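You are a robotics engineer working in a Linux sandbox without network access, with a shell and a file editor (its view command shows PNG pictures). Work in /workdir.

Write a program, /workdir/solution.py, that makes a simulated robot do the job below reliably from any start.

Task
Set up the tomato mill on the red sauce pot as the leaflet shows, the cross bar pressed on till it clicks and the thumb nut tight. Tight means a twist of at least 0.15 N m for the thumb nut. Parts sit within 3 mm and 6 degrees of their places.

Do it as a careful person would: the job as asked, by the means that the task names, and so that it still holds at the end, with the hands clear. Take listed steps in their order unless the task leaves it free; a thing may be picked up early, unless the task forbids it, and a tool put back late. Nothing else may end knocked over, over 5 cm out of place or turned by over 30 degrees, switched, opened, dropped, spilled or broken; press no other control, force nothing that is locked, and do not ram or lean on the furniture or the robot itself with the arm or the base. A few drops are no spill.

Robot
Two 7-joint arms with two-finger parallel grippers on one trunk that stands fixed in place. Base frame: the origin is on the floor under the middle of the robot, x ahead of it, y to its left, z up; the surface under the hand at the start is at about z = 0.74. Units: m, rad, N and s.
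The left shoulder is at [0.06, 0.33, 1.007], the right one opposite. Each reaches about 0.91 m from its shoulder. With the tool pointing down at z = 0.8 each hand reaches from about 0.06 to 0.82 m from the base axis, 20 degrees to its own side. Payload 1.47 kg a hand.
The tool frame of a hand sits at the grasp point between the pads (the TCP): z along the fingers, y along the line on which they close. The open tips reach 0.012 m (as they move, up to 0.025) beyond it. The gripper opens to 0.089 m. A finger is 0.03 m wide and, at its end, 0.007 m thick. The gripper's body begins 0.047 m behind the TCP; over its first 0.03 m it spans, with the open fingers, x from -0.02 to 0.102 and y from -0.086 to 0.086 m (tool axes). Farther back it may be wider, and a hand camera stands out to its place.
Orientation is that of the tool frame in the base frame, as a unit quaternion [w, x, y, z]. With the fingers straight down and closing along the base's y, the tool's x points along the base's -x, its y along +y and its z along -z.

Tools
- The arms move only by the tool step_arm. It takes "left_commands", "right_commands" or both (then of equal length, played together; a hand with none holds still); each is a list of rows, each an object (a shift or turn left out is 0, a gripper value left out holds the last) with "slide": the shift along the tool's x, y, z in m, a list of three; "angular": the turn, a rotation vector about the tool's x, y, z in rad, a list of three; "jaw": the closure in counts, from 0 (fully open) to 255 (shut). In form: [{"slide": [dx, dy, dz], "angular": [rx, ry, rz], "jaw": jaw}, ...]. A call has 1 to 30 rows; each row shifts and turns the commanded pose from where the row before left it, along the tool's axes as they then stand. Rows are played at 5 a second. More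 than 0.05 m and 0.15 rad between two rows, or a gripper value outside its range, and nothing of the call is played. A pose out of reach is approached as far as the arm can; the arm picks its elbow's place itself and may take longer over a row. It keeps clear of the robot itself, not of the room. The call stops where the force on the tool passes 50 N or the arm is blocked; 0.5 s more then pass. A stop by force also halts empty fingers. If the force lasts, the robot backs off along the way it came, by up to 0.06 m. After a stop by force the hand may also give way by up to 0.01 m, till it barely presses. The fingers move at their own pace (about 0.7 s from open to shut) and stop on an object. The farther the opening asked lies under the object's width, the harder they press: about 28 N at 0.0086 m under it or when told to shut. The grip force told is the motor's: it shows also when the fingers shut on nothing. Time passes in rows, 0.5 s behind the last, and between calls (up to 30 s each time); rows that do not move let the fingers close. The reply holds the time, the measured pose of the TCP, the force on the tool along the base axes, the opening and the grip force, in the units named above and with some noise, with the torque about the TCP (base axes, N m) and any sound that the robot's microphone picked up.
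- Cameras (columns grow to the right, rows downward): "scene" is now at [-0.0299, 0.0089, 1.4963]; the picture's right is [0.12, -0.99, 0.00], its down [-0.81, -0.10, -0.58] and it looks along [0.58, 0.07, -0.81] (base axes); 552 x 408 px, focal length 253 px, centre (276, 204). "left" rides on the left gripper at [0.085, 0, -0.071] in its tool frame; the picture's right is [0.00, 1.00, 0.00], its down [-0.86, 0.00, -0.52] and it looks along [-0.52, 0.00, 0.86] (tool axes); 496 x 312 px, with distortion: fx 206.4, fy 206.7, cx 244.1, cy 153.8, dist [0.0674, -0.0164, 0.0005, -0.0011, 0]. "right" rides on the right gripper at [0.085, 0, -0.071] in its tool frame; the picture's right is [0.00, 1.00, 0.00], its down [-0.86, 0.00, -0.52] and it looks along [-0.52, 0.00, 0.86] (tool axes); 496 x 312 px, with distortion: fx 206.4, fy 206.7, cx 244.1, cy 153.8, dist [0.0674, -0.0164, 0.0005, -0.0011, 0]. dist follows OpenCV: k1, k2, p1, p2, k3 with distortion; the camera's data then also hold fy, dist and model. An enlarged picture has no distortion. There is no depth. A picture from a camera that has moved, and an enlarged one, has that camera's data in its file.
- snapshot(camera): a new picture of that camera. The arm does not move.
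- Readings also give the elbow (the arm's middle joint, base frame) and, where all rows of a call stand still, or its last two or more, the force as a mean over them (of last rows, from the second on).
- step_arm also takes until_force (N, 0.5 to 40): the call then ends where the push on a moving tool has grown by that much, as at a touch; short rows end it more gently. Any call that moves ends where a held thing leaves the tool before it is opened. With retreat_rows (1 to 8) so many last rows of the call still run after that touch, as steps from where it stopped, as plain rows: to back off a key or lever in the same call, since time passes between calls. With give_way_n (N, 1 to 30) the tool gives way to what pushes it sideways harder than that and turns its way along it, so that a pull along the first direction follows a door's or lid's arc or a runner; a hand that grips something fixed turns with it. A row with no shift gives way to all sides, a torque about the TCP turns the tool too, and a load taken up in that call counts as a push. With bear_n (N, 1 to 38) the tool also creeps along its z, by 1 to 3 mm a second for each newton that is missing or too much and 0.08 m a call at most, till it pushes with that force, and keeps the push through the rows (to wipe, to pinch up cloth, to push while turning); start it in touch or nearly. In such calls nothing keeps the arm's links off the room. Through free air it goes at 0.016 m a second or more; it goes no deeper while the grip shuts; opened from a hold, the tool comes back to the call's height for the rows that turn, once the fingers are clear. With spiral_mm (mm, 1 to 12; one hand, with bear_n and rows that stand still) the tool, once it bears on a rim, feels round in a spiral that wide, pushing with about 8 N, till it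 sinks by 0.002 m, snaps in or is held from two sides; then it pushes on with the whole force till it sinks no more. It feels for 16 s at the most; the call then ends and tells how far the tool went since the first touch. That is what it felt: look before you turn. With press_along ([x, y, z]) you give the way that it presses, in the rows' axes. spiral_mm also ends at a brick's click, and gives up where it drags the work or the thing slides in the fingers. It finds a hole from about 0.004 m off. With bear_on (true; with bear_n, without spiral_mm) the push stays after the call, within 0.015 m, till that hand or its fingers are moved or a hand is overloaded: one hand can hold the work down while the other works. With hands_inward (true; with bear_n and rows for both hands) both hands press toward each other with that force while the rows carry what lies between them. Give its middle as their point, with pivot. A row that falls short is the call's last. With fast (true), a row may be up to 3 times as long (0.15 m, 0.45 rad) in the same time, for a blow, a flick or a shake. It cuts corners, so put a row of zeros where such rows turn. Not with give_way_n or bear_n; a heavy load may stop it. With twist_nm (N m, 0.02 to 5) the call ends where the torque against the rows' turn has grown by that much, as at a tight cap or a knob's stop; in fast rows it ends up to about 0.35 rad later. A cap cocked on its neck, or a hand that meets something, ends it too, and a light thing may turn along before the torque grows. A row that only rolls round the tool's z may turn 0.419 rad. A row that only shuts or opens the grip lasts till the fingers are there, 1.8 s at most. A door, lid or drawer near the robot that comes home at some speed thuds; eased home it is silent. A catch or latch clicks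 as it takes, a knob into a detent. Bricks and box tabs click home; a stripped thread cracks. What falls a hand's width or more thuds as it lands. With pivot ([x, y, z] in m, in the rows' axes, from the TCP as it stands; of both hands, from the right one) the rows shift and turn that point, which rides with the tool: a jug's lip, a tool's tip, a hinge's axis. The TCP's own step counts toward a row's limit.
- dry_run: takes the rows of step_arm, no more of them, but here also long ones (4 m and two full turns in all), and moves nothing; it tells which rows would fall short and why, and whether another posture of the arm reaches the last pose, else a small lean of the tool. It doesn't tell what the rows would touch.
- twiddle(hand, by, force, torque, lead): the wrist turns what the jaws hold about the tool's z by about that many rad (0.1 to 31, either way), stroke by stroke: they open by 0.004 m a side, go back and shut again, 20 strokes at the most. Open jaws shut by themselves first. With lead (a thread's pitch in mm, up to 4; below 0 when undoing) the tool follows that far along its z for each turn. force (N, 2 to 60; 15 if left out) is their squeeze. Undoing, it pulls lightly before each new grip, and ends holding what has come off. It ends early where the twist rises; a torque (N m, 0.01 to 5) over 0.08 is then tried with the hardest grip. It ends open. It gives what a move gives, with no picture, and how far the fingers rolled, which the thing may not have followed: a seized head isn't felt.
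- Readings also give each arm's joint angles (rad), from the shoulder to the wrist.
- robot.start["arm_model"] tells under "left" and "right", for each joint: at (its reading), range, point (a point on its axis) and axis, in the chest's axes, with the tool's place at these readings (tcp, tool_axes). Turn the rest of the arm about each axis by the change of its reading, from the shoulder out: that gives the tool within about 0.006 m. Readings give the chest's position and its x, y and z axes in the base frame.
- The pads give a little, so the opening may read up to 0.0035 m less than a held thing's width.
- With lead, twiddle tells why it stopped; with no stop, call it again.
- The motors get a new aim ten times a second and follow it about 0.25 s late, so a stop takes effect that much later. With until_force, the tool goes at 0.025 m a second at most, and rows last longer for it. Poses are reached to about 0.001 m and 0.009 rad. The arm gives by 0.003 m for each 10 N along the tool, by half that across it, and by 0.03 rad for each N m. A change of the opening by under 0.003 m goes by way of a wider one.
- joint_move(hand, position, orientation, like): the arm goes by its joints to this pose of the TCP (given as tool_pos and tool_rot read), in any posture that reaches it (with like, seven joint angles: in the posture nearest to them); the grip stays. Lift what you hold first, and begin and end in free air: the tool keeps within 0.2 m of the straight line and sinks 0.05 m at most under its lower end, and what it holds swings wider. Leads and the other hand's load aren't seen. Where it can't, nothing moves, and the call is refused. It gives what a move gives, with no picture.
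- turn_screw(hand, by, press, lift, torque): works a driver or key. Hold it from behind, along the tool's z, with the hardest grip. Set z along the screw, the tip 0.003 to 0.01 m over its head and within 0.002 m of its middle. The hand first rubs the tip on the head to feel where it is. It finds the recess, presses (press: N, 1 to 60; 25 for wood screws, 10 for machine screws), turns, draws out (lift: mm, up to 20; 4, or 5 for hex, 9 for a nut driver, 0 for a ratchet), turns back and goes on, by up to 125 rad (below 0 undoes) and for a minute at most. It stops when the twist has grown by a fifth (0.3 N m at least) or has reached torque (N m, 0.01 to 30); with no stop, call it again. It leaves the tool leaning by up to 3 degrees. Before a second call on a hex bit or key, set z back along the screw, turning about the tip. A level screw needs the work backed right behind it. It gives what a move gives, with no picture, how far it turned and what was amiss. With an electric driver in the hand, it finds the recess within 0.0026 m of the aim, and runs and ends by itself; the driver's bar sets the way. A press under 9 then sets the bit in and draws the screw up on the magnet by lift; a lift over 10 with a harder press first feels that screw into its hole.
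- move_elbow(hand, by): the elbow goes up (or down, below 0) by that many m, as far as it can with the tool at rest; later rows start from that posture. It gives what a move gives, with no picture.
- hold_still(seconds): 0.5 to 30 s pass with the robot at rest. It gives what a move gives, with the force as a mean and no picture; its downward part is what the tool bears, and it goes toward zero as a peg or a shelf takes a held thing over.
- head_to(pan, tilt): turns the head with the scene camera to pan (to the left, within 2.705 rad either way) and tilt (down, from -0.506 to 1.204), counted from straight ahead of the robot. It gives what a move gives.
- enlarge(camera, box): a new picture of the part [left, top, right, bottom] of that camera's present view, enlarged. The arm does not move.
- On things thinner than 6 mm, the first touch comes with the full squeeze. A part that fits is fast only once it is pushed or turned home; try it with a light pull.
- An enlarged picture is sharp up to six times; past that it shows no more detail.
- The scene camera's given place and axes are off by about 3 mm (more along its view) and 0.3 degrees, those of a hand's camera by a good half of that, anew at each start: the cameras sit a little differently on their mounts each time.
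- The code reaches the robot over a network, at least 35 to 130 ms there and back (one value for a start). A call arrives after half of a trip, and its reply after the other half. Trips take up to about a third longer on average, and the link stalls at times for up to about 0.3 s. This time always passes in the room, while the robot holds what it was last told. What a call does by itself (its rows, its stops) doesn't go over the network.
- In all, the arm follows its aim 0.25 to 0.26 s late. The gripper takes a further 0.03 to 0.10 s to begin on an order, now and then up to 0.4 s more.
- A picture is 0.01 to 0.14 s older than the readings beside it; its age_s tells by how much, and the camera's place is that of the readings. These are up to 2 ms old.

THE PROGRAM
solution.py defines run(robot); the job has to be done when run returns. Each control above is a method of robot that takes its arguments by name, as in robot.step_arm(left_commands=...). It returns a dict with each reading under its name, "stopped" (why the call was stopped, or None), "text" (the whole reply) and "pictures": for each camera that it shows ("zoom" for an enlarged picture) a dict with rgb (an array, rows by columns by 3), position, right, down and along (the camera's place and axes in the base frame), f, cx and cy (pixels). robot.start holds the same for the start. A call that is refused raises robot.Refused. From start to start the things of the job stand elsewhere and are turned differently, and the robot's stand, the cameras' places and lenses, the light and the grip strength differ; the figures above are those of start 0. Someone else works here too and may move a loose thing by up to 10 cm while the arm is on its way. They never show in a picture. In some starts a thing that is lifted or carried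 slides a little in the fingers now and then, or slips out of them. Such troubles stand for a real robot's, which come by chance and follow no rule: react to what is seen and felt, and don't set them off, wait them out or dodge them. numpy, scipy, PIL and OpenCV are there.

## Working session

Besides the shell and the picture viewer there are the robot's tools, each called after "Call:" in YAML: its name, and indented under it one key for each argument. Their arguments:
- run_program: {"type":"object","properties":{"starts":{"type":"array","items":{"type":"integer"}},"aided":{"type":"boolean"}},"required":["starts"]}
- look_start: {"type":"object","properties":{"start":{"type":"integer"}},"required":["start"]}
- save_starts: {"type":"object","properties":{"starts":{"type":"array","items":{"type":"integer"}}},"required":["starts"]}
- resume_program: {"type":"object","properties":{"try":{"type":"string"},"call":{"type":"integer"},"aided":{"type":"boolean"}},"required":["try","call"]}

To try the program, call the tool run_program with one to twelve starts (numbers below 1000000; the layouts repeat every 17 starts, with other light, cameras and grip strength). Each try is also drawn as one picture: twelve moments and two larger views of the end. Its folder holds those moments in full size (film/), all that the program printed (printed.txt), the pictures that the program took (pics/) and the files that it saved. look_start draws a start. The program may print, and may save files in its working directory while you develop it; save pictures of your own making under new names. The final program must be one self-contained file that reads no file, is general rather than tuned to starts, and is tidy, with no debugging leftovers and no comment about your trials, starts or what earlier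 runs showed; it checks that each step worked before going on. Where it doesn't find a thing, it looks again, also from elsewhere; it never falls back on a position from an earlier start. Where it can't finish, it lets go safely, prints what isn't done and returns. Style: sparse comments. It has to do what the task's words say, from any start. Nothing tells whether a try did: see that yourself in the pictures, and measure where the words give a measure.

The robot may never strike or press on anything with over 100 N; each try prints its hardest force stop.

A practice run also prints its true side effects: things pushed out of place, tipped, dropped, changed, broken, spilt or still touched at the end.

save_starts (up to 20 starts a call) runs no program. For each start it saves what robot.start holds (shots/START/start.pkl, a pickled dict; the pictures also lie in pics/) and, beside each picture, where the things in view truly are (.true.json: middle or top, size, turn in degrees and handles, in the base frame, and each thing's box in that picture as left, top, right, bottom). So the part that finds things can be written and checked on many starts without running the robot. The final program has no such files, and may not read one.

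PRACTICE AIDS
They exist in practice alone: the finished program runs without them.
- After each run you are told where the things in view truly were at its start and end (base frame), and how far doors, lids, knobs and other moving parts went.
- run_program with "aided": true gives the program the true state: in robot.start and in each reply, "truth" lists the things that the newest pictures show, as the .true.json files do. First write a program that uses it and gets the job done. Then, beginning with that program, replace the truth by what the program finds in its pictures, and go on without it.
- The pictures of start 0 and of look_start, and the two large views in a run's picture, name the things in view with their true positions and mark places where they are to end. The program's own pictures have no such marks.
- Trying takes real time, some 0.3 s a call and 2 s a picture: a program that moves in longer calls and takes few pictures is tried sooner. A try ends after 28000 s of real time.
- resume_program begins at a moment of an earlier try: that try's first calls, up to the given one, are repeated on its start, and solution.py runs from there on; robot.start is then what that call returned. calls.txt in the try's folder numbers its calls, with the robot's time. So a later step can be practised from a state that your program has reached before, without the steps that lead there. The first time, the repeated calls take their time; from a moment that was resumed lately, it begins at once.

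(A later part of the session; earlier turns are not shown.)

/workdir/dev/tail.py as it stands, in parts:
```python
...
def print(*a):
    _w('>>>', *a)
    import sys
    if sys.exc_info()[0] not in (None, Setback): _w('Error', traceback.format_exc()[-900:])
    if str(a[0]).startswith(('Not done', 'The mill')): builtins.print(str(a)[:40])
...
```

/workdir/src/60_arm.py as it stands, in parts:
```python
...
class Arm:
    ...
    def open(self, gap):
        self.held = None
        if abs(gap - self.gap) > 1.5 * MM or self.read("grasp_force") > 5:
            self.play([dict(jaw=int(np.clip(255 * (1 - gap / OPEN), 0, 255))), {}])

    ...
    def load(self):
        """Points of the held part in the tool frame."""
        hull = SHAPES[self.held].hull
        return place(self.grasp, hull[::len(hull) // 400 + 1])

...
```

```bash
cd /workdir && cat dev/tail.py && cat dev/res.py && cat dev/mk.sh && ls src && wc -l src/*
```

```text
# ================= dev logging
import pickle, time, traceback, builtins, os
_LOG = open('log.txt', 'w'); _TR = {}; _REC = []; _J = []
def _w(*a):
    _LOG.write(('%.0f ' % _J[0].readings['t'] if _J else '') + ' '.join(str(x) for x in a) + '\n'); _LOG.flush()
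def print(*a):
    _w('>>>', *a)
    import sys
    if sys.exc_info()[0] not in (None, Setback): _w('Error', traceback.format_exc()[-900:])
    if str(a[0]).startswith(('Not done', 'The mill')): builtins.print(str(a)[:40])
def _show(T): return '(%.1f,%.1f,%.1f) y%.1f l%.1f' % (*(T[:3, 3] * 1000), bearing(T[:, 0]) / DEG, lean(T) / DEG)
def _err(name, T):
    t = _TR.get(name)
    if not t: return ''
    y = t['yaw'] * DEG; c = np.array(t['centre'], float); m = place(T, SHAPES[name].centre)
    if name == 'bowl': y += TURN / 4; c -= 0.052 * heading(y); m = place(T, 0.04 * Z)
    if name == 'crank': c -= 0.041 * heading(y); m = place(T, 0.02 * Z)
    dy = wrap(bearing(T[:, 0]) - y, np.pi if name in ('pot', 'bar') else TURN) / DEG if name in ('pot', 'bowl', 'paddle', 'bar', 'crank') else 0
    return 'ERR(%.1f,%.1f,%.1f) dy%.1f tilt%d' % (*(m - c)[:2] * 1000, (place(T, SHAPES[name].hull)[:, 2].min() - t['foot_top_z'][0]) * 1000, dy, t['tilt'])
class _Proxy:
    def __init__(s, r): s._r = r; s.start = r.start; s.Refused = r.Refused; s.n = 0
    def __getattr__(s, k):
        f = getattr(s._r, k)
        def g(**kw):
            s.n += 1
            try: o = f(**kw)
            except s.Refused as e: s.n -= 1; _w('REFUSED', k, str(e)[:200]); raise
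            for t in o.get('truth', []) if o.get('pictures') else []: _TR[t['name'].split()[-1]] = t
            extra = [l[:150] for l in o['text'].split('\n') if not l.startswith(('t:', 'left', 'right', 'chest', 'head', 'taken', 'stops so', 'zoom', 'scene', 'truth'))]
            if k not in ('enlarge', 'snapshot'):
                h = kw.get('hand') or ('left' if 'left_commands' in kw else 'right')
                _LOG.write('    #%d %s %s t%.1f p%s F%s M%s gap %.1f q3 %.2f %s\n' % (s.n, k, h[0], o['t'], np.round(np.array(o[h + '_tool_pos']) * 1000, 1).tolist(), o[h + '_wrist_force'], o[h + '_wrist_torque'], o[h + '_finger_gap'] * 1000, o[h + '_joint angles'][2], extra or ''))
                if _J and _J[0].wall is not None and k in ('step_arm', 'joint_move'):
                    a = getattr(_J[0], h); c = a.chain.links(np.array([o[h + '_joint angles']]))[0][:, 1].min() - LINK - _J[0].wall
                    if c < 0.008: _w('NEARWALL %.1f' % (c * 1000))
                    if k == 'joint_move' and abs(np.array(o[h + '_joint angles']) - kw['like']).max() > 0.15: _w('POSTURE', np.round(kw['like'], 2), o[h + '_joint angles'])
            return o
        return g
def _vd(v): return dict(png=cv2.imencode('.png', v.rgb)[1], f=v.f, middle=v.middle, nominal=v.nominal, mount=v.mount.copy(), fingers=v.fingers)
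def _rec(kind, **k):
    _REC.append(dict(kind=kind, t=_J[0].readings['t'], truth=dict(_TR), **k)); pickle.dump(_REC[-1], open('rec.pkl', 'ab'))
def _wrap(cls, name, after=None, before=None):
    f = getattr(cls, name)
    def g(self, *a, **k):
        t = time.process_time(); ctx = before(self, *a, **k) if before else None
        try: r = f(self, *a, **k)
        except Setback as e:
            if after: after(self, e, ctx, time.process_time() - t, *a, **k)
            raise
        if after: after(self, r, ctx, time.process_time() - t, *a, **k)
        return r
    setattr(cls, name, g)
_AG = []; _agreement = agreement
def agreement(views, shape, T, others=()):
    r = _agreement(views, shape, T, others); _AG.append((r, T, views)); del _AG[:-8]; return r
def _after_match(s, r, ctx, dt, arm, name, views, starts, shifts, step):
    sh, T, _ = _AG[-1]
    _w('MATCH#%d' % len(_REC), name, 'FAIL' if isinstance(r, Setback) else 'ok', np.round(sh, 2), _show(T), _err(name, T), 'cpu%.0f' % dt, np.round(arm.mount * 1000, 1) if len(views) > 2 else '')
    _rec('match', name=name, views=[_vd(v) for v in views], guess=ctx.get(name), T=T, things=ctx, fitted=list(s.fitted), nstarts=len(starts))
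_wrap(Scene, 'match', _after_match, lambda s, *a: dict(s.things))
def _after_hand(s, r, ctx, dt, arm):
    name, G = ctx; T = arm.pose @ arm.grasp; d = arm.grasp @ inv(G); pv = (TIP - 0.008) * Z
    _w('HAND#%d' % len(_REC), name, 'FAIL' if isinstance(r, Setback) else 'ok', [round(float(a[0][0]), 2) for a in _AG[-4:]], 'd', np.round((place(d, pv) - pv) * 1000, 1), np.round(rotvec(d) / DEG, 1), _show(T), _err(name, T), 'cpu%.0f' % dt)
    _rec('hand', name=name, views=[_vd(v) for v in _AG[-1][2]], guess=arm.pose @ G, T=T, tool=arm.pose, things=dict(s.things))
_wrap(Scene, 'look_in_hand', _after_hand, lambda s, arm: (arm.held, arm.grasp.copy()))
def _after_last(label):
    def f(s, r, ctx, dt, arm, name, *a, **k):
        sh, T, views = _AG[-1]; nm = name if label == 'GRASP' else 'pot' if name == 'bowl' else 'bowl'
        _w(label + '#%d' % len(_REC), nm, r if isinstance(r, Setback) else 'ok' if r is None or np.allclose(r, np.eye(4)) else 'MOVED', np.round(sh, 2), _show(T), _err(nm, T), 'gap %.1f' % (arm.gap * 1000))
        _rec(label, name=nm, views=[_vd(views[-1])], T=T, tool=arm.pose, things=dict(s.things))
    return f
_wrap(Job, 'grasp', _after_last('GRASP')); _wrap(Job, 'check_base', _after_last('BASE'))
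_wrap(Job, 'holds', lambda s, r, c, dt, arm, name, T, m=False: (not r or dt > 5) and _w('HOLDS', name, m, len(r), 'cpu%.0f' % dt))
def _after_plan(s, r, ctx, dt, arm, name, holds, goals, rise):
    makeshift = rise == 0.06
    if not holds: return
    if r: P = r[0] @ inv(r[1]); _w('PLAN', name, 'makeshift' * makeshift, 'tilt %.0f pitch %.0f yaw %.0f gap %.0f q' % (np.arccos(-P[2, 2]) / DEG, np.arccos(np.clip(-r[1][2, 2], -1, 1)) / DEG, bearing(P[:, 0]) / DEG, r[3] * 1000), np.round(r[4], 2), 'cpu%.0f' % dt)
    else: _w('PLAN', name, 'makeshift' * makeshift, 'NONE cpu%.0f' % dt)
_wrap(Job, 'plan', _after_plan)
def _after_route(s, r, ctx, dt, goal, q, ob):
    if r[0] > 6 or dt > 6:
        _w('ROUTE#%d cpu%.0f cost %.0f stops %d held %s from %s to %s' % (len(_REC), dt, r[0], len(r[1]), s.held, _show(s.aim), _show(goal)))
        _rec('route', name=s.side, q0=s.read('joint angles'), aim=s.aim, goal=goal, q=q, wall=ob.wall, cloud=ob.cloud.astype('f4'), held=s.held, grasp=s.grasp, gap=s.gap)
_wrap(Arm, 'route', _after_route)
_wrap(Scene, 'survey', lambda s, r, c, dt: _w('SURVEY', np.round(s.table, 3), 'cpu%.0f' % dt, *['\n      %s %s %s' % (n, _show(T), _err(n, T)) for n, T in s.things.items()]))
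_wrap(Scene, 'measure_wall', lambda s, r, c, dt: _w('WALL %.4f' % s.wall))
_wrap(Scene, 'sightings', lambda s, r, c, dt, o, n: (_w('SIGHT#%d' % len(_REC), n, [_show(T) + _err(n, T) for T in r], 'cpu%.0f' % dt), _rec('sight', name=n, views=[_vd(o.view)], things=dict(s.things), table=s.table, backdrop=s.backdrop, T=r[0] if r else np.eye(4))))
for _n in ('install', 'put_on', 'insert', 'click', 'set_aside', 'rake', 'turn_over', 'from_above', 'bring_pot', 'drag', 'tighten', 'centre', 'back_off'):
    _wrap(Scene if _n == 'from_above' else Job, _n, None, lambda s, *a, _n=_n: _w('--', _n, *[x for x in a if isinstance(x, str)], 'call', s.robot.n))
_wrap(Job, 'persist', None, lambda s, step, *a: pickle.dump(dict(n=s.robot.n, step=(step.__name__, *a), mounts=(s.left.mount, s.right.mount), **{k: getattr(s, k) for k in ('things', 'fitted', 'table', 'wall', 'fixtures', 'backdrop')}), open('state.pkl', 'ab')))
_init = Scene.__init__
_RESUME = None
def _init2(s, robot):
    if _RESUME:
        import base64, zlib
        st, start = pickle.loads(zlib.decompress(base64.b64decode(_RESUME))); now = robot.start; robot.start = start; robot.n = st['n']
    _init(s, robot); _J.append(s)
    if _RESUME:
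        s.readings.update(now); s.left.aim, s.right.aim = s.left.pose, s.right.pose
        s.left.mount[:], s.right.mount[:] = st['mounts']
        for k in ('things', 'fitted', 'table', 'wall', 'fixtures', 'backdrop'): setattr(s, k, st[k])
        _p = s.persist; go = []
        def persist(step, *a):
            go.append(1)
            return _p(step, *a) if len(go) > st['idx'] else True
        s.persist = persist
Scene.__init__ = _init2
_DROPS = {}
_TODO = []
def _drop(s, arm, name, where):
    if '%s-%s' % (name, where) not in _TODO: return
    _TODO.remove('%s-%s' % (name, where)); g = np.random.default_rng(); R = rot(g.uniform(0, 0.45 if where == 'table' else 0.2) * heading(g.uniform(0, TURN)))
    if where == 'table': d = 0.05 * unit((s.things['pot'] - arm.aim)[:3, 3] * [1, 1, 0]) * 0 + g.uniform(0.06, 0.14) * Z
    elif where == 'seat': d, R = g.uniform(0, 0.008) * heading(g.uniform(0, TURN)), np.eye(3)
    else: d = g.uniform(0.03 * (name != 'bowl'), 0.065) * heading(bearing((arm.chain.shoulder - arm.aim[:3, 3])) + g.uniform(-1, 1)) + 0.02 * Z
    _w('DROP', name, where, np.round(d * 1000)); arm.shift(d); arm.slide(frame(arm.aim[:3, 3], R @ arm.aim[:3, :3])); arm.open(arm.width + 0.015); arm.shut()
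    raise Setback('the %s was let fall' % name)
_wrap(Job, 'put_on', None, lambda s, arm, name: _drop(s, arm, name, 'table'))
_wrap(Job, 'check_base', None, lambda s, arm, name: _drop(s, arm, name, 'mill'))
_wrap(Job, 'check_base', None, lambda s, arm, name: _drop(s, arm, name, 'seat'))
_ALARMED = set()
def _alarm(s, r, ctx, dt, arm=None, name='tight'):
    if ('alarm' in _TODO or 'alarm-' + name in _TODO) and name not in _ALARMED and not isinstance(r, Setback):
        _ALARMED.add(name); raise Setback('ALARM ' + name)
_wrap(Job, 'verify', _alarm); _wrap(Job, 'tighten', _alarm)
_fh = Scene.from_head
Scene.from_head = lambda s: (s.park(s.left), s.park(s.right), s.from_above())[2] if 'above' in _TODO else _fh(s)
def _flip(s, arm, name):
    if name == 'bar' and 'flip' in _TODO: _TODO.remove('flip'); arm.shift(0.15 * Z); s.turn_over(); raise Setback('flipped')
_wrap(Job, 'put_on', None, _flip)
_persist = Job.persist
Job.persist = lambda s, step, *a: False if s.fitted and 'stop-' + s.fitted[-1] in _TODO else _persist(s, step, *a)
_rummage = rummage
def rummage(views, shape, others, spots, step, floor):
    t = time.process_time(); V = [_vd(v) for v in views]; r = _rummage(views, shape, others, spots, step, floor); n = [k for k in SHAPES if SHAPES[k] is shape][0]
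    _w('RUMMAGE#%d' % len(_REC), n, len(spots), np.round(_agreement(views, shape, r[0], others), 2), _show(r[0]), _err(n, r[0]), 'cpu%.0f' % (time.process_time() - t))
    _rec('rummage', name=n, views=V, T=r[0], things=dict(_J[0].things), spots=spots, step=step); return r
_run = run
def run(robot):
    try: _run(_Proxy(robot))
    except Exception: _w(traceback.format_exc()); builtins.print(traceback.format_exc()[-700:])
    import resource; _w('END cpu %.0f rss %d' % (time.process_time(), resource.getrusage(0).ru_maxrss // 1000), *['\n      %s %s' % (n, {k: t[k] for k in ('centre', 'yaw', 'tilt', 'foot_top_z')}) for n, t in _TR.items()])
# usage: res.py STATE.pkl LAYOUT "python body using job"
import sys,pickle,glob,base64
s=pickle.load(open('/workdir/shots/%s/start.pkl'%sys.argv[2],'rb'))
st=pickle.load(open(sys.argv[1],'rb'))
import numpy as np
def plain(x):
    if isinstance(x,dict): return {k:plain(v) for k,v in x.items()}
    if isinstance(x,(list,tuple)): return [plain(v) for v in x]
    return x.round(5).tolist() if isinstance(x,(np.ndarray,np.floating)) else x
src=''.join(open(f).read() for f in sorted(glob.glob('/workdir/src/*.py')))+open('/workdir/dev/tail.py').read()
src+='''
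def run(robot):
    st = dict(robot.start); st["arm_model"] = %r
    st["pictures"] = {s: robot.snapshot(camera=s)["pictures"][s] for s in ("left", "right")}
    px = _Proxy(robot); px.start = st
    job = Job(px); _J[:] = [job]
    S = %r
    job.things = {k: np.array(v) for k, v in S["things"].items()}
    for T in job.things.values(): T[:3,:3] = Rotation.from_matrix(T[:3,:3]).as_matrix()
    job.fitted, job.table, job.wall = S["fitted"], S["table"], S["wall"]
    job.fixtures, job.backdrop = np.array(S["fixtures"]), [np.array(b) for b in S["backdrop"]]
    %s
'''%(s['arm_model'],plain(st),sys.argv[3])
open('/workdir/solution.py','w').write(src)
#!/bin/bash
cd /workdir; cat src/*.py > solution.py; [ "$1" = clean ] || cat dev/tail.py >> solution.py; python3 -m py_compile solution.py && wc -l solution.py
10_head.py
20_shapes.py
30_vision.py
40_survey.py
50_room.py
60_arm.py
70_scene.py
80_job.py
90_run.py
   109 src/10_head.py
   193 src/20_shapes.py
   243 src/30_vision.py
   199 src/40_survey.py
   196 src/50_room.py
   197 src/60_arm.py
   360 src/70_scene.py
   620 src/80_job.py
    11 src/90_run.py
  2128 total
```

```bash
cd /workdir && diff -r /tmp/src_bak7 src
```

```text
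diff -r /tmp/src_bak7/60_arm.py src/60_arm.py
114a115,120
>     def crowding(self, postures, obstacles):
>         """For each posture, the cost of the links' nearness to the room and to the column of the other arm."""
>         links = self.chain.links(postures)
>         apart = norm((links - self.chain.shoulder * [1, -1, 1])[..., :2]).min(-1, keepdims=True)
>         return obstacles.of_links(links) + strain(apart - 2 * LINK, 0.03, 0.08)
> 
127c133
<             cost[good] = obstacles.of_links(self.chain.links(q[good])) + 0.5 * ramp(q[good, 3], 0.7, 0.45)
---
>             cost[good] = self.crowding(q[good], obstacles) + 0.5 * ramp(q[good, 3], 0.7, 0.45)
149c155
<         return 3 * (room / np.maximum(gaps, MM) - 0.6).clip(0) ** 2 + obstacles.of_links(self.chain.links(postures))
---
>         return 3 * (room / np.maximum(gaps, MM) - 0.6).clip(0) ** 2 + self.crowding(postures, obstacles)
diff -r /tmp/src_bak7/70_scene.py src/70_scene.py
62c62,65
<     """The poses of the things, and the ways to look at them. setbacks counts those of the present step."""
---
>     """The poses of the things, and the ways to look at them.
> 
>     doubted holds poses at which a part was seen but could not be had; setbacks counts those of the present step.
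>     """
67c70
<         self.things, self.fitted, self.setbacks, self.first_overview = {}, [], 0, None
---
>         self.things, self.doubted, self.fitted, self.setbacks, self.first_overview = {}, {}, [], 0, None
70,71c73,74
<     def obstacles(self, without=None, beside=None):
<         clouds = [place(T, SHAPES[name].hull) for name, T in self.things.items() if name != without]
---
>     def obstacles(self, *without, beside=None):
>         clouds = [place(T, SHAPES[name].hull) for name, T in self.things.items() if name not in without]
220a224,225
>         if name in self.doubted:
>             yield self.doubted[name]
diff -r /tmp/src_bak7/80_job.py src/80_job.py
42c42,43
<                  + 0.5 * norm((spots - self.things[name][:3, 3])[:, :2]))
---
>                  + 0.5 * norm((spots - self.things[name][:3, 3])[:, :2])
>                  + 0.5 * ramp(abs(spots[:, 1] - arm.chain.shoulder[1]), 0.35, 0.5))
203c204
<         """Draws a part that cannot be gripped where it lies out into the open."""
---
>         """Draws a part that cannot be gripped where it lies out into the open; tells whether it could."""
218,220c219,220
<                 return
<         del self.things[name]
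<         raise Setback(f"the {name} lies where the hand cannot get at it")
---
>                 return True
>         return False
270a271,292
>     def make_room(self, spot):
>         """Slides the pot away from spot by drawing the bowl, whose hooks take it along once their play is used up."""
>         foot, moves = self.things["pot"][:3, 3], grid(spread(0.12, 0.01), spread(0.12, 0.01), [0])
>         farther = norm((foot + moves - spot)[:, :2]) > norm((foot - spot)[:2]) + 0.05
>         move = self.freest(moves[farther & (norm((foot + moves - self.right.chain.shoulder)[:, :2]) < REACH)])
>         views, self.unsure = self.inspect(self.left, "bowl"), True
>         moved = {name: shifted(self.things[name], move) for name in ("pot", *self.fitted)}
>         self.drag(self.left, "bowl", views, moved["bowl"], play=0.007)
>         self.things.update(moved)
>         self.find_mill()
> 
>     def uncover(self, arm, name):
>         """Clears the way to a part that neither hand can grip."""
>         spot, up = place(self.things[name], SHAPES[name].centre), aloft(name, self.things[name])
>         if up and self.fitted[-1:] == ["paddle"]:
>             self.dig_out(arm, name)
>         elif not self.rake(arm, name):
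>             if up or not self.fitted or norm((spot - self.things["pot"][:3, 3])[:2]) > 0.2:
>                 self.doubted[name] = self.things.pop(name)
>                 raise Setback(f"the {name} lies where the hand cannot get at it")
>             self.make_room(spot)
> 
282,283c304
<                 buried = aloft(name, self.things[name]) and self.fitted[-1:] == ["paddle"]
<                 (self.dig_out if buried else self.rake)(arm, name)
---
>                 self.uncover(arm, name)
424,425c445,446
<     def drag(self, arm, name, views, goal):
<         """Grips a thing and slides it to goal, with all that hangs on it."""
---
>     def drag(self, arm, name, views, goal, play=0.0):
>         """Grips a thing and slides it to goal, with all that hangs on it; first past goal by play."""
436a458,459
>         if play:
>             arm.slide(shifted(goal, play * way), step=0.005, until_force=20)
440a464,469
>     def freest(self, moves):
>         """The shortest of the moves by which the pot can slide without meeting anything."""
>         obstacles, hull = self.obstacles("pot", *self.fitted), place(self.things["pot"], SHAPES["pot"].hull[::12])
>         free = np.min([obstacles.room(hull + share * moves[:, None]).min(1) for share in (0.33, 0.67, 1)], axis=0)
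>         return moves[np.argmin(norm(moves) + 0.1 * ramp(free, 0.03, 0.005) + (free < 0.005))]
> 
445c474
<             T, obstacles = self.things["pot"], self.obstacles("pot")
---
>             T = self.things["pot"]
450,453c479
<             moves = moves[(out < REACH - 0.008) & (out > REACH - 0.03)]
<             hull = place(T, SHAPES["pot"].hull[::12])
<             free = np.min([obstacles.room(hull + share * moves[:, None]).min(1) for share in (0.33, 0.67, 1)], axis=0)
<             move = moves[np.argmin(norm(moves) + 0.1 * ramp(free, 0.03, 0.005) + (free < 0.005))]
---
>             move = self.freest(moves[(out < REACH - 0.008) & (out > REACH - 0.03)])
```

```bash
cd /workdir && export OMP_NUM_THREADS=1 OPENBLAS_NUM_THREADS=1 && sed -i "s/lambda s, \*a, _n=_n: _w('--'/lambda s, *a, _n=_n, **k: _w('--'/" dev/tail.py && tail -8 solution.py | cut -c1-400; grep -n "def calibrate" -A22 src/70_scene.py; sed -n 575,620p src/80_job.py; cat src/90_run.py
```

```text
    px = _Proxy(robot); px.start = st
    job = Job(px); _J[:] = [job]
    S = {'things': {'pot': [[0.99863, 0.05234, 0.0, 0.641], [-0.05234, 0.99863, 0.0, -0.024], [0.0, 0.0, 1.0, 0.74], [0.0, 0.0, 0.0, 1.0]], 'bowl': [[-0.99863, -0.05234, 0.0, 0.641], [0.05234, -0.99863, 0.0, -0.024], [0.0, 0.0, 1.0, 0.804], [0.0, 0.0, 0.0, 1.0]], 'board': [[0.03115, 0.99951, -3e-05, 0.68283], [-0.99951, 0.03115, -0.00021, -0.23024], [-0.00021, 4e-05, 1.0, 0.74], [0.0, 0.0, 0.0, 1.
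    job.things = {k: np.array(v) for k, v in S["things"].items()}
    for T in job.things.values(): T[:3,:3] = Rotation.from_matrix(T[:3,:3]).as_matrix()
    job.fitted, job.table, job.wall = S["fitted"], S["table"], S["wall"]
    job.fixtures, job.backdrop = np.array(S["fixtures"]), [np.array(b) for b in S["backdrop"]]
    job.first_overview = job.from_head(); job.left.mount[0] = 1e-6; job.locate(job.right, "bowl"); job.setbacks = 0; job.fetch(job.right, "spring")
            miss, turn = (seat - bowl)[:3, 3] * [1, 1, 0], rotvec(seat @ inv(bowl))[2]
            if norm(miss) < tolerance * MM and abs(turn) < 3.5 * DEG:
                return
            moved = {name: nudge(bowl, miss, turn) @ self.things[name] for name in self.fitted}
            self.drag(self.right, "bar", views, moved["bar"])
            self.things.update(moved)
        raise Setback("the mill does not stay in the middle of the pot")

    def back_off(self, arm):
        """Frees the hand and takes it clear of the work."""
        if arm.held in ("pot", *self.fitted) or not arm.held and arm.read("grasp_force") > 5 and arm.gap > 0.002:
            arm.open(arm.gap + 0.012)
        try:
            if arm.pose[2, 3] < 1.0:
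                arm.aim = arm.pose
                sideways = arm.pose[2, 2] > -0.4 and not arm.held
                arm.shift(-0.06 * arm.pose[:3, 2] if sideways else np.clip(0.985 - arm.pose[2, 3], 0.02, 0.13) * Z, step=0.008)
            if arm.held:
                self.things[arm.held] = arm.pose @ arm.grasp
                self.set_aside(arm)
        except self.mishaps as mishap:
            print(f"setback: {mishap}")
            if arm.held:
                self.put_down(arm, arm.pose[2, 3] - TABLE)

    def persist(self, step, *arguments):
        """Does a step, starting it afresh after each setback; tells whether it got done."""
        self.setbacks = 0
        while self.setbacks < 10:
            try:
                step(*arguments)
                return True
            except self.mishaps as mishap:
                print(f"setback: {mishap}")
                self.setbacks += 1
            for arm in (self.right, self.left):
                with suppress(*self.mishaps):
                    self.back_off(arm)
        return False


def give(push):
    """The sideways shift that takes a push off the tool."""
    return 0.15 * MM * push * [1, 1, 0] * (norm(push[:2]) > 1.3)


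def run(robot):
    job = Job(robot)
    steps = [("look over the table", job.survey), ("measure the wall", job.measure_wall)]
    steps += [(f"fit the {name}", job.install, name) for name in ORDER]
    steps += [("tighten the nut", job.tighten), ("centre the mill", job.centre)]
    while steps and job.persist(*steps[0][1:]):
        steps.pop(0)
    for arm in (job.left, job.right):
        with suppress(*job.mishaps):
            job.park(arm)
    print("Not done: " + ", ".join(step[0] for step in steps) if steps else "The mill is set up.")
```

```bash
cd /workdir && ls runs | tail -5; cat runs/056_start343/log.txt | cut -c1-220 | tail -40; python3 -c "
import pickle
s=pickle.load(open('/tmp/st343.pkl','rb')); print(s.keys()); print(s.get('mounts'))"
```

```text
054_start348
054_start349
054_start350
055_start346
056_start343
    #1 head_to r t275.0 p[299.7, -309.6, 1300.2] F[0.3, 0.0, 0.0] M[-0.01, 0.02, -0.01] gap 22.5 q3 -0.00 
    #11 joint_move r t279.3 p[604.6, -21.3, 1061.1] F[0.2, -0.6, 0.3] M[-0.01, -0.01, 0.0] gap 22.5 q3 0.03 
    #13 joint_move r t282.0 p[617.5, -69.3, 1057.3] F[-1.0, 0.3, -0.6] M[0.01, 0.0, -0.02] gap 22.5 q3 -0.04 
    #15 joint_move r t285.1 p[566.3, -42.0, 1048.2] F[1.5, 0.4, 0.0] M[0.02, -0.02, -0.02] gap 22.5 q3 -0.03 
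    #17 joint_move r t288.8 p[562.0, -18.5, 1043.7] F[0.4, -0.1, -0.4] M[-0.01, 0.02, -0.04] gap 22.5 q3 0.07 
    #18 joint_move r t292.1 p[555.1, 6.0, 1039.9] F[-0.8, -0.1, -0.5] M[0.01, 0.0, -0.02] gap 22.5 q3 0.05 
292 MATCH#0 bowl ok [0.84 0.8  0.72 0.58] (640.1,-23.8,804.0) y177.2 l0.1 ERR(0.2,-0.2,0.1) dy0.2 tilt0 cpu4 [-1.2  0.8  2.6 -1.3  1.3  0.8]
    #20 joint_move r t299.9 p[710.1, -160.1, 950.1] F[-0.4, -0.2, 0.3] M[-0.01, -0.04, -0.01] gap 22.5 q3 -0.00 
    #21 joint_move r t301.0 p[723.4, -145.2, 892.0] F[0.1, 0.0, 0.2] M[0.0, -0.01, 0.03] gap 22.5 q3 0.01 
    #23 joint_move r t302.9 p[684.6, -190.4, 854.9] F[-0.1, -0.3, -0.5] M[0.04, -0.03, 0.01] gap 22.5 q3 0.02 
303 MATCH#1 spring ok [0.59 0.43] (729.5,-91.8,740.1) y-16.1 l0.0 ERR(-0.3,0.2,-0.1) dy0.0 tilt0 cpu1 
303 HOLDS spring False 0 cpu0
303 HOLDS spring True 0 cpu1
303 HOLDS spring True 0 cpu1
303 -- rake spring call 24
    #25 joint_move r t309.3 p[299.7, -309.8, 1300.0] F[-1.0, -0.8, -0.8] M[-0.02, 0.01, 0.03] gap 22.5 q3 0.01 
    #26 joint_move l t311.4 p[650.5, 14.5, 1060.9] F[-0.1, -0.1, -1.1] M[0.02, 0.0, 0.02] gap 16.1 q3 0.02 
    #28 joint_move l t314.8 p[602.9, 4.7, 1061.5] F[0.1, -0.4, 0.9] M[0.01, 0.0, -0.01] gap 16.1 q3 0.05 
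315 MATCH#2 bowl ok [0.71 0.57] (638.7,-21.8,807.2) y177.5 l2.0 ERR(0.1,1.7,1.3) dy0.5 tilt0 cpu1 
dict_keys(['things', 'fitted', 'table', 'wall', 'fixtures', 'backdrop'])
None
```

```bash
cd /workdir && export OMP_NUM_THREADS=1 OPENBLAS_NUM_THREADS=1 && grep -n "_n=_n" dev/tail.py | cut -c1-200; python3 dev/res.py /tmp/st343.pkl $((343%17)) 'job.first_overview = job.from_head(); job.locate(job.left, "bowl"); job.locate(job.right, "bowl"); job.setbacks = 0; job.fetch(job.right, "spring"); job.from_head(); _w(*["\n %s %s" % (n, {k: t[k] for k in ("centre", "yaw", "tilt")}) for n, t in _TR.items()])' && python3 -m py_compile solution.py
```

```text
91:    _wrap(Scene if _n == 'from_above' else Job, _n, None, lambda s, *a, _n=_n, **k: _w('--', _n, *[x for x in a if isinstance(x, str)], 'call', s.robot.n))
```

Call:
resume_program:
  try: "054_start343"
  call: 189
  aided: true

```text
start 343: the program ran to its end; ended at 404 s after 88 calls; force stops 0; side effects: mill spring is still touched; picture: runs/057_start343/film.png
truly, at the start (base frame, m): sauce pot middle [0.616, 0.065, 0.79], turned -3.0 degrees; mill bowl middle [0.673, 0.363, 0.788], turned -55.0 degrees; sieve disc middle [0.528, -0.174, 0.751], turned 13.0 degrees; mill paddle middle [0.648, -0.401, 0.8], turned -93.0 degrees; coil spring middle [0.73, -0.092, 0.757], turned 43.0 degrees; mill crank middle [0.424, -0.035, 0.765], turned 85.0 degrees; cross bar middle [0.632, -0.466, 0.744], turned -16.0 degrees; thumb nut middle [0.783, -0.338, 0.75], turned -44.0 degrees
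truly, at the end (base frame, m): sauce pot middle [0.607, 0.017, 0.79], turned -2.0 degrees; mill bowl middle [0.554, 0.029, 0.852], turned 84.0 degrees; mill paddle middle [0.607, 0.023, 0.871], turned -64.0 degrees; coil spring middle [0.306, -0.309, 1.274], turned 125.0 degrees; mill crank middle [0.424, -0.035, 0.765], turned 85.0 degrees; cross bar middle [0.632, -0.466, 0.744], turned -16.0 degrees; thumb nut middle [0.783, -0.338, 0.75], turned -44.0 degrees
```

```bash
cd /workdir && cat runs/057_start343/log.txt | cut -c1-200 | tail -90; dev/mk.sh clean; awk 'length>130' solution.py; python3 -m pyflakes solution.py 2>&1 | head; cp solution.py /tmp/sol_final4.py; rm -rf /tmp/src_bak8; cp -r src /tmp/src_bak8; md5sum solution.py
```

```text
    #1 head_to r t275.0 p[299.8, -309.8, 1300.1] F[0.7, -0.1, -0.1] M[-0.02, 0.02, -0.01] gap 22.5 q3 -0.00 
    #11 joint_move l t278.8 p[623.1, 5.2, 1060.8] F[0.1, -1.0, -0.1] M[0.03, 0.04, 0.04] gap 16.1 q3 0.02 
    #13 joint_move l t281.5 p[589.2, -26.6, 1058.5] F[0.7, 0.5, 1.0] M[0.01, -0.02, 0.01] gap 16.1 q3 0.06 
    #15 joint_move l t285.3 p[588.6, 32.0, 1048.6] F[0.3, -0.8, 0.0] M[0.0, 0.0, -0.03] gap 16.1 q3 0.09 
    #17 joint_move l t288.9 p[607.0, 48.0, 1044.7] F[0.9, -0.5, -0.3] M[-0.04, -0.02, -0.01] gap 16.1 q3 0.04 
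    #18 joint_move l t292.2 p[623.8, 64.1, 1042.1] F[0.4, -0.9, 0.0] M[0.02, -0.02, -0.02] gap 16.1 q3 -0.00 
292 MATCH#0 bowl ok [0.82 0.78 0.66 0.69] (639.9,-22.6,804.1) y177.1 l0.0 ERR(-0.0,1.1,0.2) dy0.1 tilt0 cpu5 [ 0.  -0.6  3.9  1.2 -0.6  0.1]
    #20 joint_move l t300.3 p[300.0, 419.9, 1280.3] F[-0.3, 0.3, -0.3] M[0.03, 0.03, 0.02] gap 16.1 q3 0.00 
    #21 joint_move r t303.4 p[616.8, -44.9, 1063.2] F[0.3, -0.2, 0.1] M[-0.04, -0.05, 0.0] gap 22.5 q3 0.01 
    #23 joint_move r t306.8 p[652.2, -77.4, 1056.3] F[0.0, 0.3, -0.1] M[0.0, 0.01, 0.02] gap 22.5 q3 -0.01 
    #25 joint_move r t309.8 p[588.2, -84.7, 1046.0] F[-0.1, -0.3, 0.7] M[0.0, -0.01, 0.01] gap 22.5 q3 -0.09 
    #27 joint_move r t313.3 p[567.8, -44.5, 1040.4] F[0.0, -1.2, 0.2] M[0.0, 0.02, 0.02] gap 22.5 q3 0.09 
    #28 joint_move r t316.4 p[549.4, -10.1, 1040.0] F[0.2, -0.2, 0.0] M[-0.01, 0.04, 0.03] gap 22.5 q3 0.07 
316 MATCH#1 bowl ok [0.82 0.79 0.66 0.56] (640.1,-23.7,804.0) y177.2 l0.0 ERR(0.2,0.0,0.1) dy0.2 tilt0 cpu4 [-1.   0.3  2.8 -2.6  0.1  1.1]
    #30 joint_move r t324.0 p[680.0, -210.4, 950.5] F[-0.6, 0.9, -0.7] M[0.0, 0.03, -0.02] gap 22.5 q3 -0.01 
    #31 joint_move r t325.0 p[703.7, -174.5, 874.3] F[0.6, -0.2, 0.3] M[0.02, -0.02, -0.02] gap 22.5 q3 -0.00 
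    #33 joint_move r t327.8 p[684.9, -190.4, 855.6] F[-0.4, 0.2, -0.1] M[0.02, -0.01, -0.01] gap 22.5 q3 -0.00 
328 MATCH#2 spring ok [0.61 0.44] (730.1,-91.7,740.1) y-16.8 l0.0 ERR(0.2,0.2,-0.1) dy0.0 tilt0 cpu1 
328 HOLDS spring False 0 cpu0
328 PLAN spring makeshift NONE cpu0
328 PLAN spring makeshift NONE cpu0
328 HOLDS spring True 0 cpu1
328 -- rake spring call 34
    #35 joint_move r t335.2 p[299.5, -310.5, 1299.7] F[0.1, 0.7, 0.1] M[-0.06, -0.03, -0.01] gap 22.5 q3 0.01 
    #36 joint_move l t337.9 p[649.4, 16.7, 1062.1] F[-0.1, 0.3, -0.3] M[0.0, 0.01, 0.02] gap 16.1 q3 0.01 
    #38 joint_move l t341.3 p[603.2, 5.0, 1059.6] F[0.0, -0.1, -0.3] M[-0.02, -0.05, 0.0] gap 16.1 q3 0.08 
341 MATCH#3 bowl ok [0.88 0.85] (639.7,-22.2,804.1) y177.2 l0.4 ERR(-0.0,1.3,-0.0) dy0.2 tilt0 cpu1 
341 -- drag bowl call 39
    #40 step_arm l t343.6 p[603.2, 5.2, 1059.9] F[0.2, -0.4, 0.2] M[0.0, -0.01, -0.01] gap 20.9 q3 0.08 
    #41 joint_move l t345.1 p[565.4, 74.6, 941.8] F[0.1, 0.1, 0.2] M[0.0, -0.03, 0.01] gap 20.9 q3 0.07 
    #43 step_arm l t346.1 p[565.7, 75.3, 941.8] F[-0.3, -0.2, -0.1] M[-0.01, 0.0, -0.01] gap 20.9 q3 0.07 
    #44 step_arm l t349.6 p[577.3, 45.8, 878.7] F[-0.4, -0.5, 1.1] M[-0.01, 0.04, 0.0] gap 20.9 q3 0.07 
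    #45 step_arm l t350.8 p[578.2, 46.4, 879.6] F[2.3, 1.1, 0.6] M[-0.6, -0.28, 0.3] gap 5.1 q3 0.08 
351 GRASP#4 bowl ok [0.87 0.84 0.64] (639.8,-22.4,804.5) y177.2 l0.2 ERR(-0.0,1.2,0.5) dy0.2 tilt0 gap 5.1
    #46 step_arm l t354.2 p[543.8, 97.1, 880.2] F[3.6, -6.3, 3.3] M[-0.65, -0.13, -0.21] gap 5.1 q3 0.09 
    #47 step_arm l t355.3 p[546.6, 95.6, 879.8] F[-1.9, 0.0, 3.1] M[-0.3, -0.55, 0.02] gap 5.1 q3 0.09 
    #48 step_arm l t356.5 p[546.7, 95.6, 879.8] F[-1.6, -0.2, 2.4] M[-0.53, -0.3, -0.3] gap 5.1 q3 0.09 
    #49 step_arm l t357.7 p[547.8, 95.1, 879.6] F[-3.0, 1.1, 4.6] M[-0.56, -0.27, -0.41] gap 5.7 q3 0.09 
    #50 step_arm l t358.9 p[547.8, 95.0, 879.6] F[-0.9, -0.7, 2.6] M[-0.23, -0.57, -0.01] gap 5.4 q3 0.09 
    #51 step_arm l t360.4 p[547.8, 95.1, 879.5] F[0.5, -0.8, -0.3] M[-0.01, -0.03, 0.01] gap 16.0 q3 0.09 
    #52 step_arm l t362.2 p[531.2, 116.8, 933.0] F[-0.6, -0.4, -0.2] M[0.02, -0.02, -0.01] gap 16.0 q3 0.05 
    #53 joint_move l t365.6 p[299.7, 420.4, 1280.1] F[0.2, 0.5, -0.3] M[-0.01, -0.02, -0.02] gap 16.0 q3 -0.00 
    #54 joint_move r t368.6 p[589.4, 11.6, 1063.5] F[-0.3, 0.1, 0.6] M[0.01, -0.02, 0.02] gap 22.5 q3 0.01 
    #56 joint_move r t372.1 p[543.1, 25.5, 1052.2] F[0.1, 0.5, 0.2] M[0.01, -0.01, 0.01] gap 22.5 q3 0.09 
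372 MATCH#5 bowl ok [0.64 0.6 ] (606.2,24.3,804.1) y174.3 l0.1 ERR(0.4,0.7,0.2) dy0.3 tilt0 cpu2 
    #58 joint_move r t376.3 p[589.5, -50.1, 1000.3] F[1.2, -0.2, -0.3] M[0.01, -0.03, -0.02] gap 22.5 q3 0.02 
    #60 joint_move r t378.4 p[594.7, 29.1, 1022.5] F[0.7, -0.7, 0.4] M[-0.02, 0.02, 0.01] gap 22.5 q3 -0.01 
378 MATCH#6 paddle ok [0.76 0.6 ] (607.2,23.8,810.5) y-63.4 l0.2 ERR(0.4,0.8,-0.6) dy0.6 tilt0 cpu1 
    #62 joint_move r t380.7 p[709.2, -119.9, 949.4] F[0.5, 0.0, -1.0] M[0.02, -0.02, -0.01] gap 22.5 q3 0.02 
    #63 joint_move r t381.8 p[712.7, -121.0, 850.5] F[-0.5, -0.4, 0.2] M[0.0, 0.01, -0.02] gap 22.5 q3 0.05 
    #65 joint_move r t383.1 p[709.9, -119.8, 950.2] F[0.5, -0.5, -0.7] M[-0.01, 0.02, 0.0] gap 22.5 q3 0.04 
    #66 joint_move r t386.5 p[729.5, -91.7, 856.3] F[0.2, -0.9, 0.7] M[0.07, 0.04, 0.01] gap 22.5 q3 -0.05 
386 MATCH#7 spring ok [0.44 0.48] (729.7,-91.5,740.0) y-8.1 l0.0 ERR(-0.2,0.5,-0.2) dy0.0 tilt0 cpu1 
386 PLAN spring  tilt 15 pitch 15 yaw -77 gap 31 q [0.23 1.04 0.   0.81 0.27 1.3  1.51] cpu0
    #68 step_arm r t389.5 p[729.5, -91.7, 856.3] F[0.5, 0.1, -0.4] M[-0.02, 0.0, 0.03] gap 31.2 q3 -0.05 
    #69 joint_move r t391.1 p[733.7, -111.3, 851.2] F[0.2, 0.5, -0.1] M[-0.02, 0.02, 0.01] gap 31.2 q3 -0.04 
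    #71 step_arm r t391.9 p[733.8, -110.0, 851.0] F[-0.3, 0.1, -0.6] M[-0.03, 0.02, 0.0] gap 31.2 q3 -0.04 
    #72 step_arm r t395.5 p[729.9, -93.2, 783.2] F[-0.3, -0.4, 0.4] M[0.01, 0.03, -0.02] gap 31.2 q3 -0.04 
    #73 step_arm r t396.7 p[729.9, -93.2, 783.2] F[0.2, 0.1, -0.4] M[0.0, -0.01, -0.01] gap 16.9 q3 -0.04 
397 GRASP#8 spring ok [0.41 0.45 0.7 ] (729.3,-91.7,739.9) y-7.7 l0.0 ERR(-0.6,0.3,-0.2) dy0.0 tilt0 gap 16.9
    #74 step_arm r t398.7 p[730.9, -95.4, 812.4] F[0.2, -0.2, -0.6] M[0.0, -0.01, -0.01] gap 16.9 q3 -0.04 
399 HAND#9 spring ok [0.56, 0.55, 0.55, 0.44] d [0.1 0.3 0.2] [-0.3  0.4  0.1] (730.1,-94.1,768.9) y-7.8 l0.5 ERR(-0.7,-0.0,-0.3) dy0.0 tilt0 cpu0
    #76 joint_move r t401.9 p[299.7, -309.5, 1300.0] F[0.5, -0.3, -0.6] M[0.02, 0.03, 0.03] gap 16.9 q3 -0.01 
    #77 head_to r t403.0 p[300.1, -309.4, 1300.2] F[0.3, 0.0, -0.2] M[0.03, -0.01, 0.01] gap 16.9 q3 -0.01 
402 
 pot {'centre': [0.607, 0.017, 0.79], 'yaw': -2.0, 'tilt': 0} 
 bowl {'centre': [0.554, 0.029, 0.852], 'yaw': 84.0, 'tilt': 0} 
 paddle {'centre': [0.607, 0.023, 0.871], 'yaw': -64.0, 'tilt': 0} 
 crank {'centre': [0.424, -0.035, 0.765], 'yaw': 85.0, 'tilt': 0} 
 bar {'centre': [0.632, -0.466, 0.744], 'yaw': -16.0, 'tilt': 0} 
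 nut {'centre': [0.783, -0.338, 0.75], 'yaw': -44.0, 'tilt': 0} 
 disc {'centre': [0.607, 0.023, 0.819], 'yaw': -111.0, 'tilt': 0} 
 board {'centre': [0.678, -0.233, 0.754], 'yaw': -88.0, 'tilt': 0} 
 leaflet {'centre': [0.974, 0.02, 0.873], 'yaw': -90.0, 'tilt': 0} 
 spring {'centre': [0.306, -0.309, 1.274], 'yaw': 125.0, 'tilt': 15}
2128 solution.py
python3.13: No module named pyflakes
5708fbee2ce6eb28a0cec8a09759e1ee  solution.py
```

```bash
cd /workdir && nproc; for d in runs/054_*; do echo $d $(stat -c %y $d/calls.txt | cut -c12-19) $(ls -tr $d/pics | head -1 | xargs -I{} stat -c %y $d/pics/{} | cut -c12-19) $(wc -l < $d/calls.txt); done
```

```text
2
runs/054_start341 00:00:00 00:00:00 503
runs/054_start342 00:00:00 00:00:00 456
runs/054_start343 00:00:00 00:00:00 611
runs/054_start344 00:00:00 00:00:00 428
runs/054_start345 00:00:00 00:00:00 469
runs/054_start346 00:00:00 00:00:00 534
runs/054_start347 00:00:00 00:00:00 430
runs/054_start348 00:00:00 00:00:00 444
runs/054_start349 00:00:00 00:00:00 442
runs/054_start350 00:00:00 00:00:00 489
```

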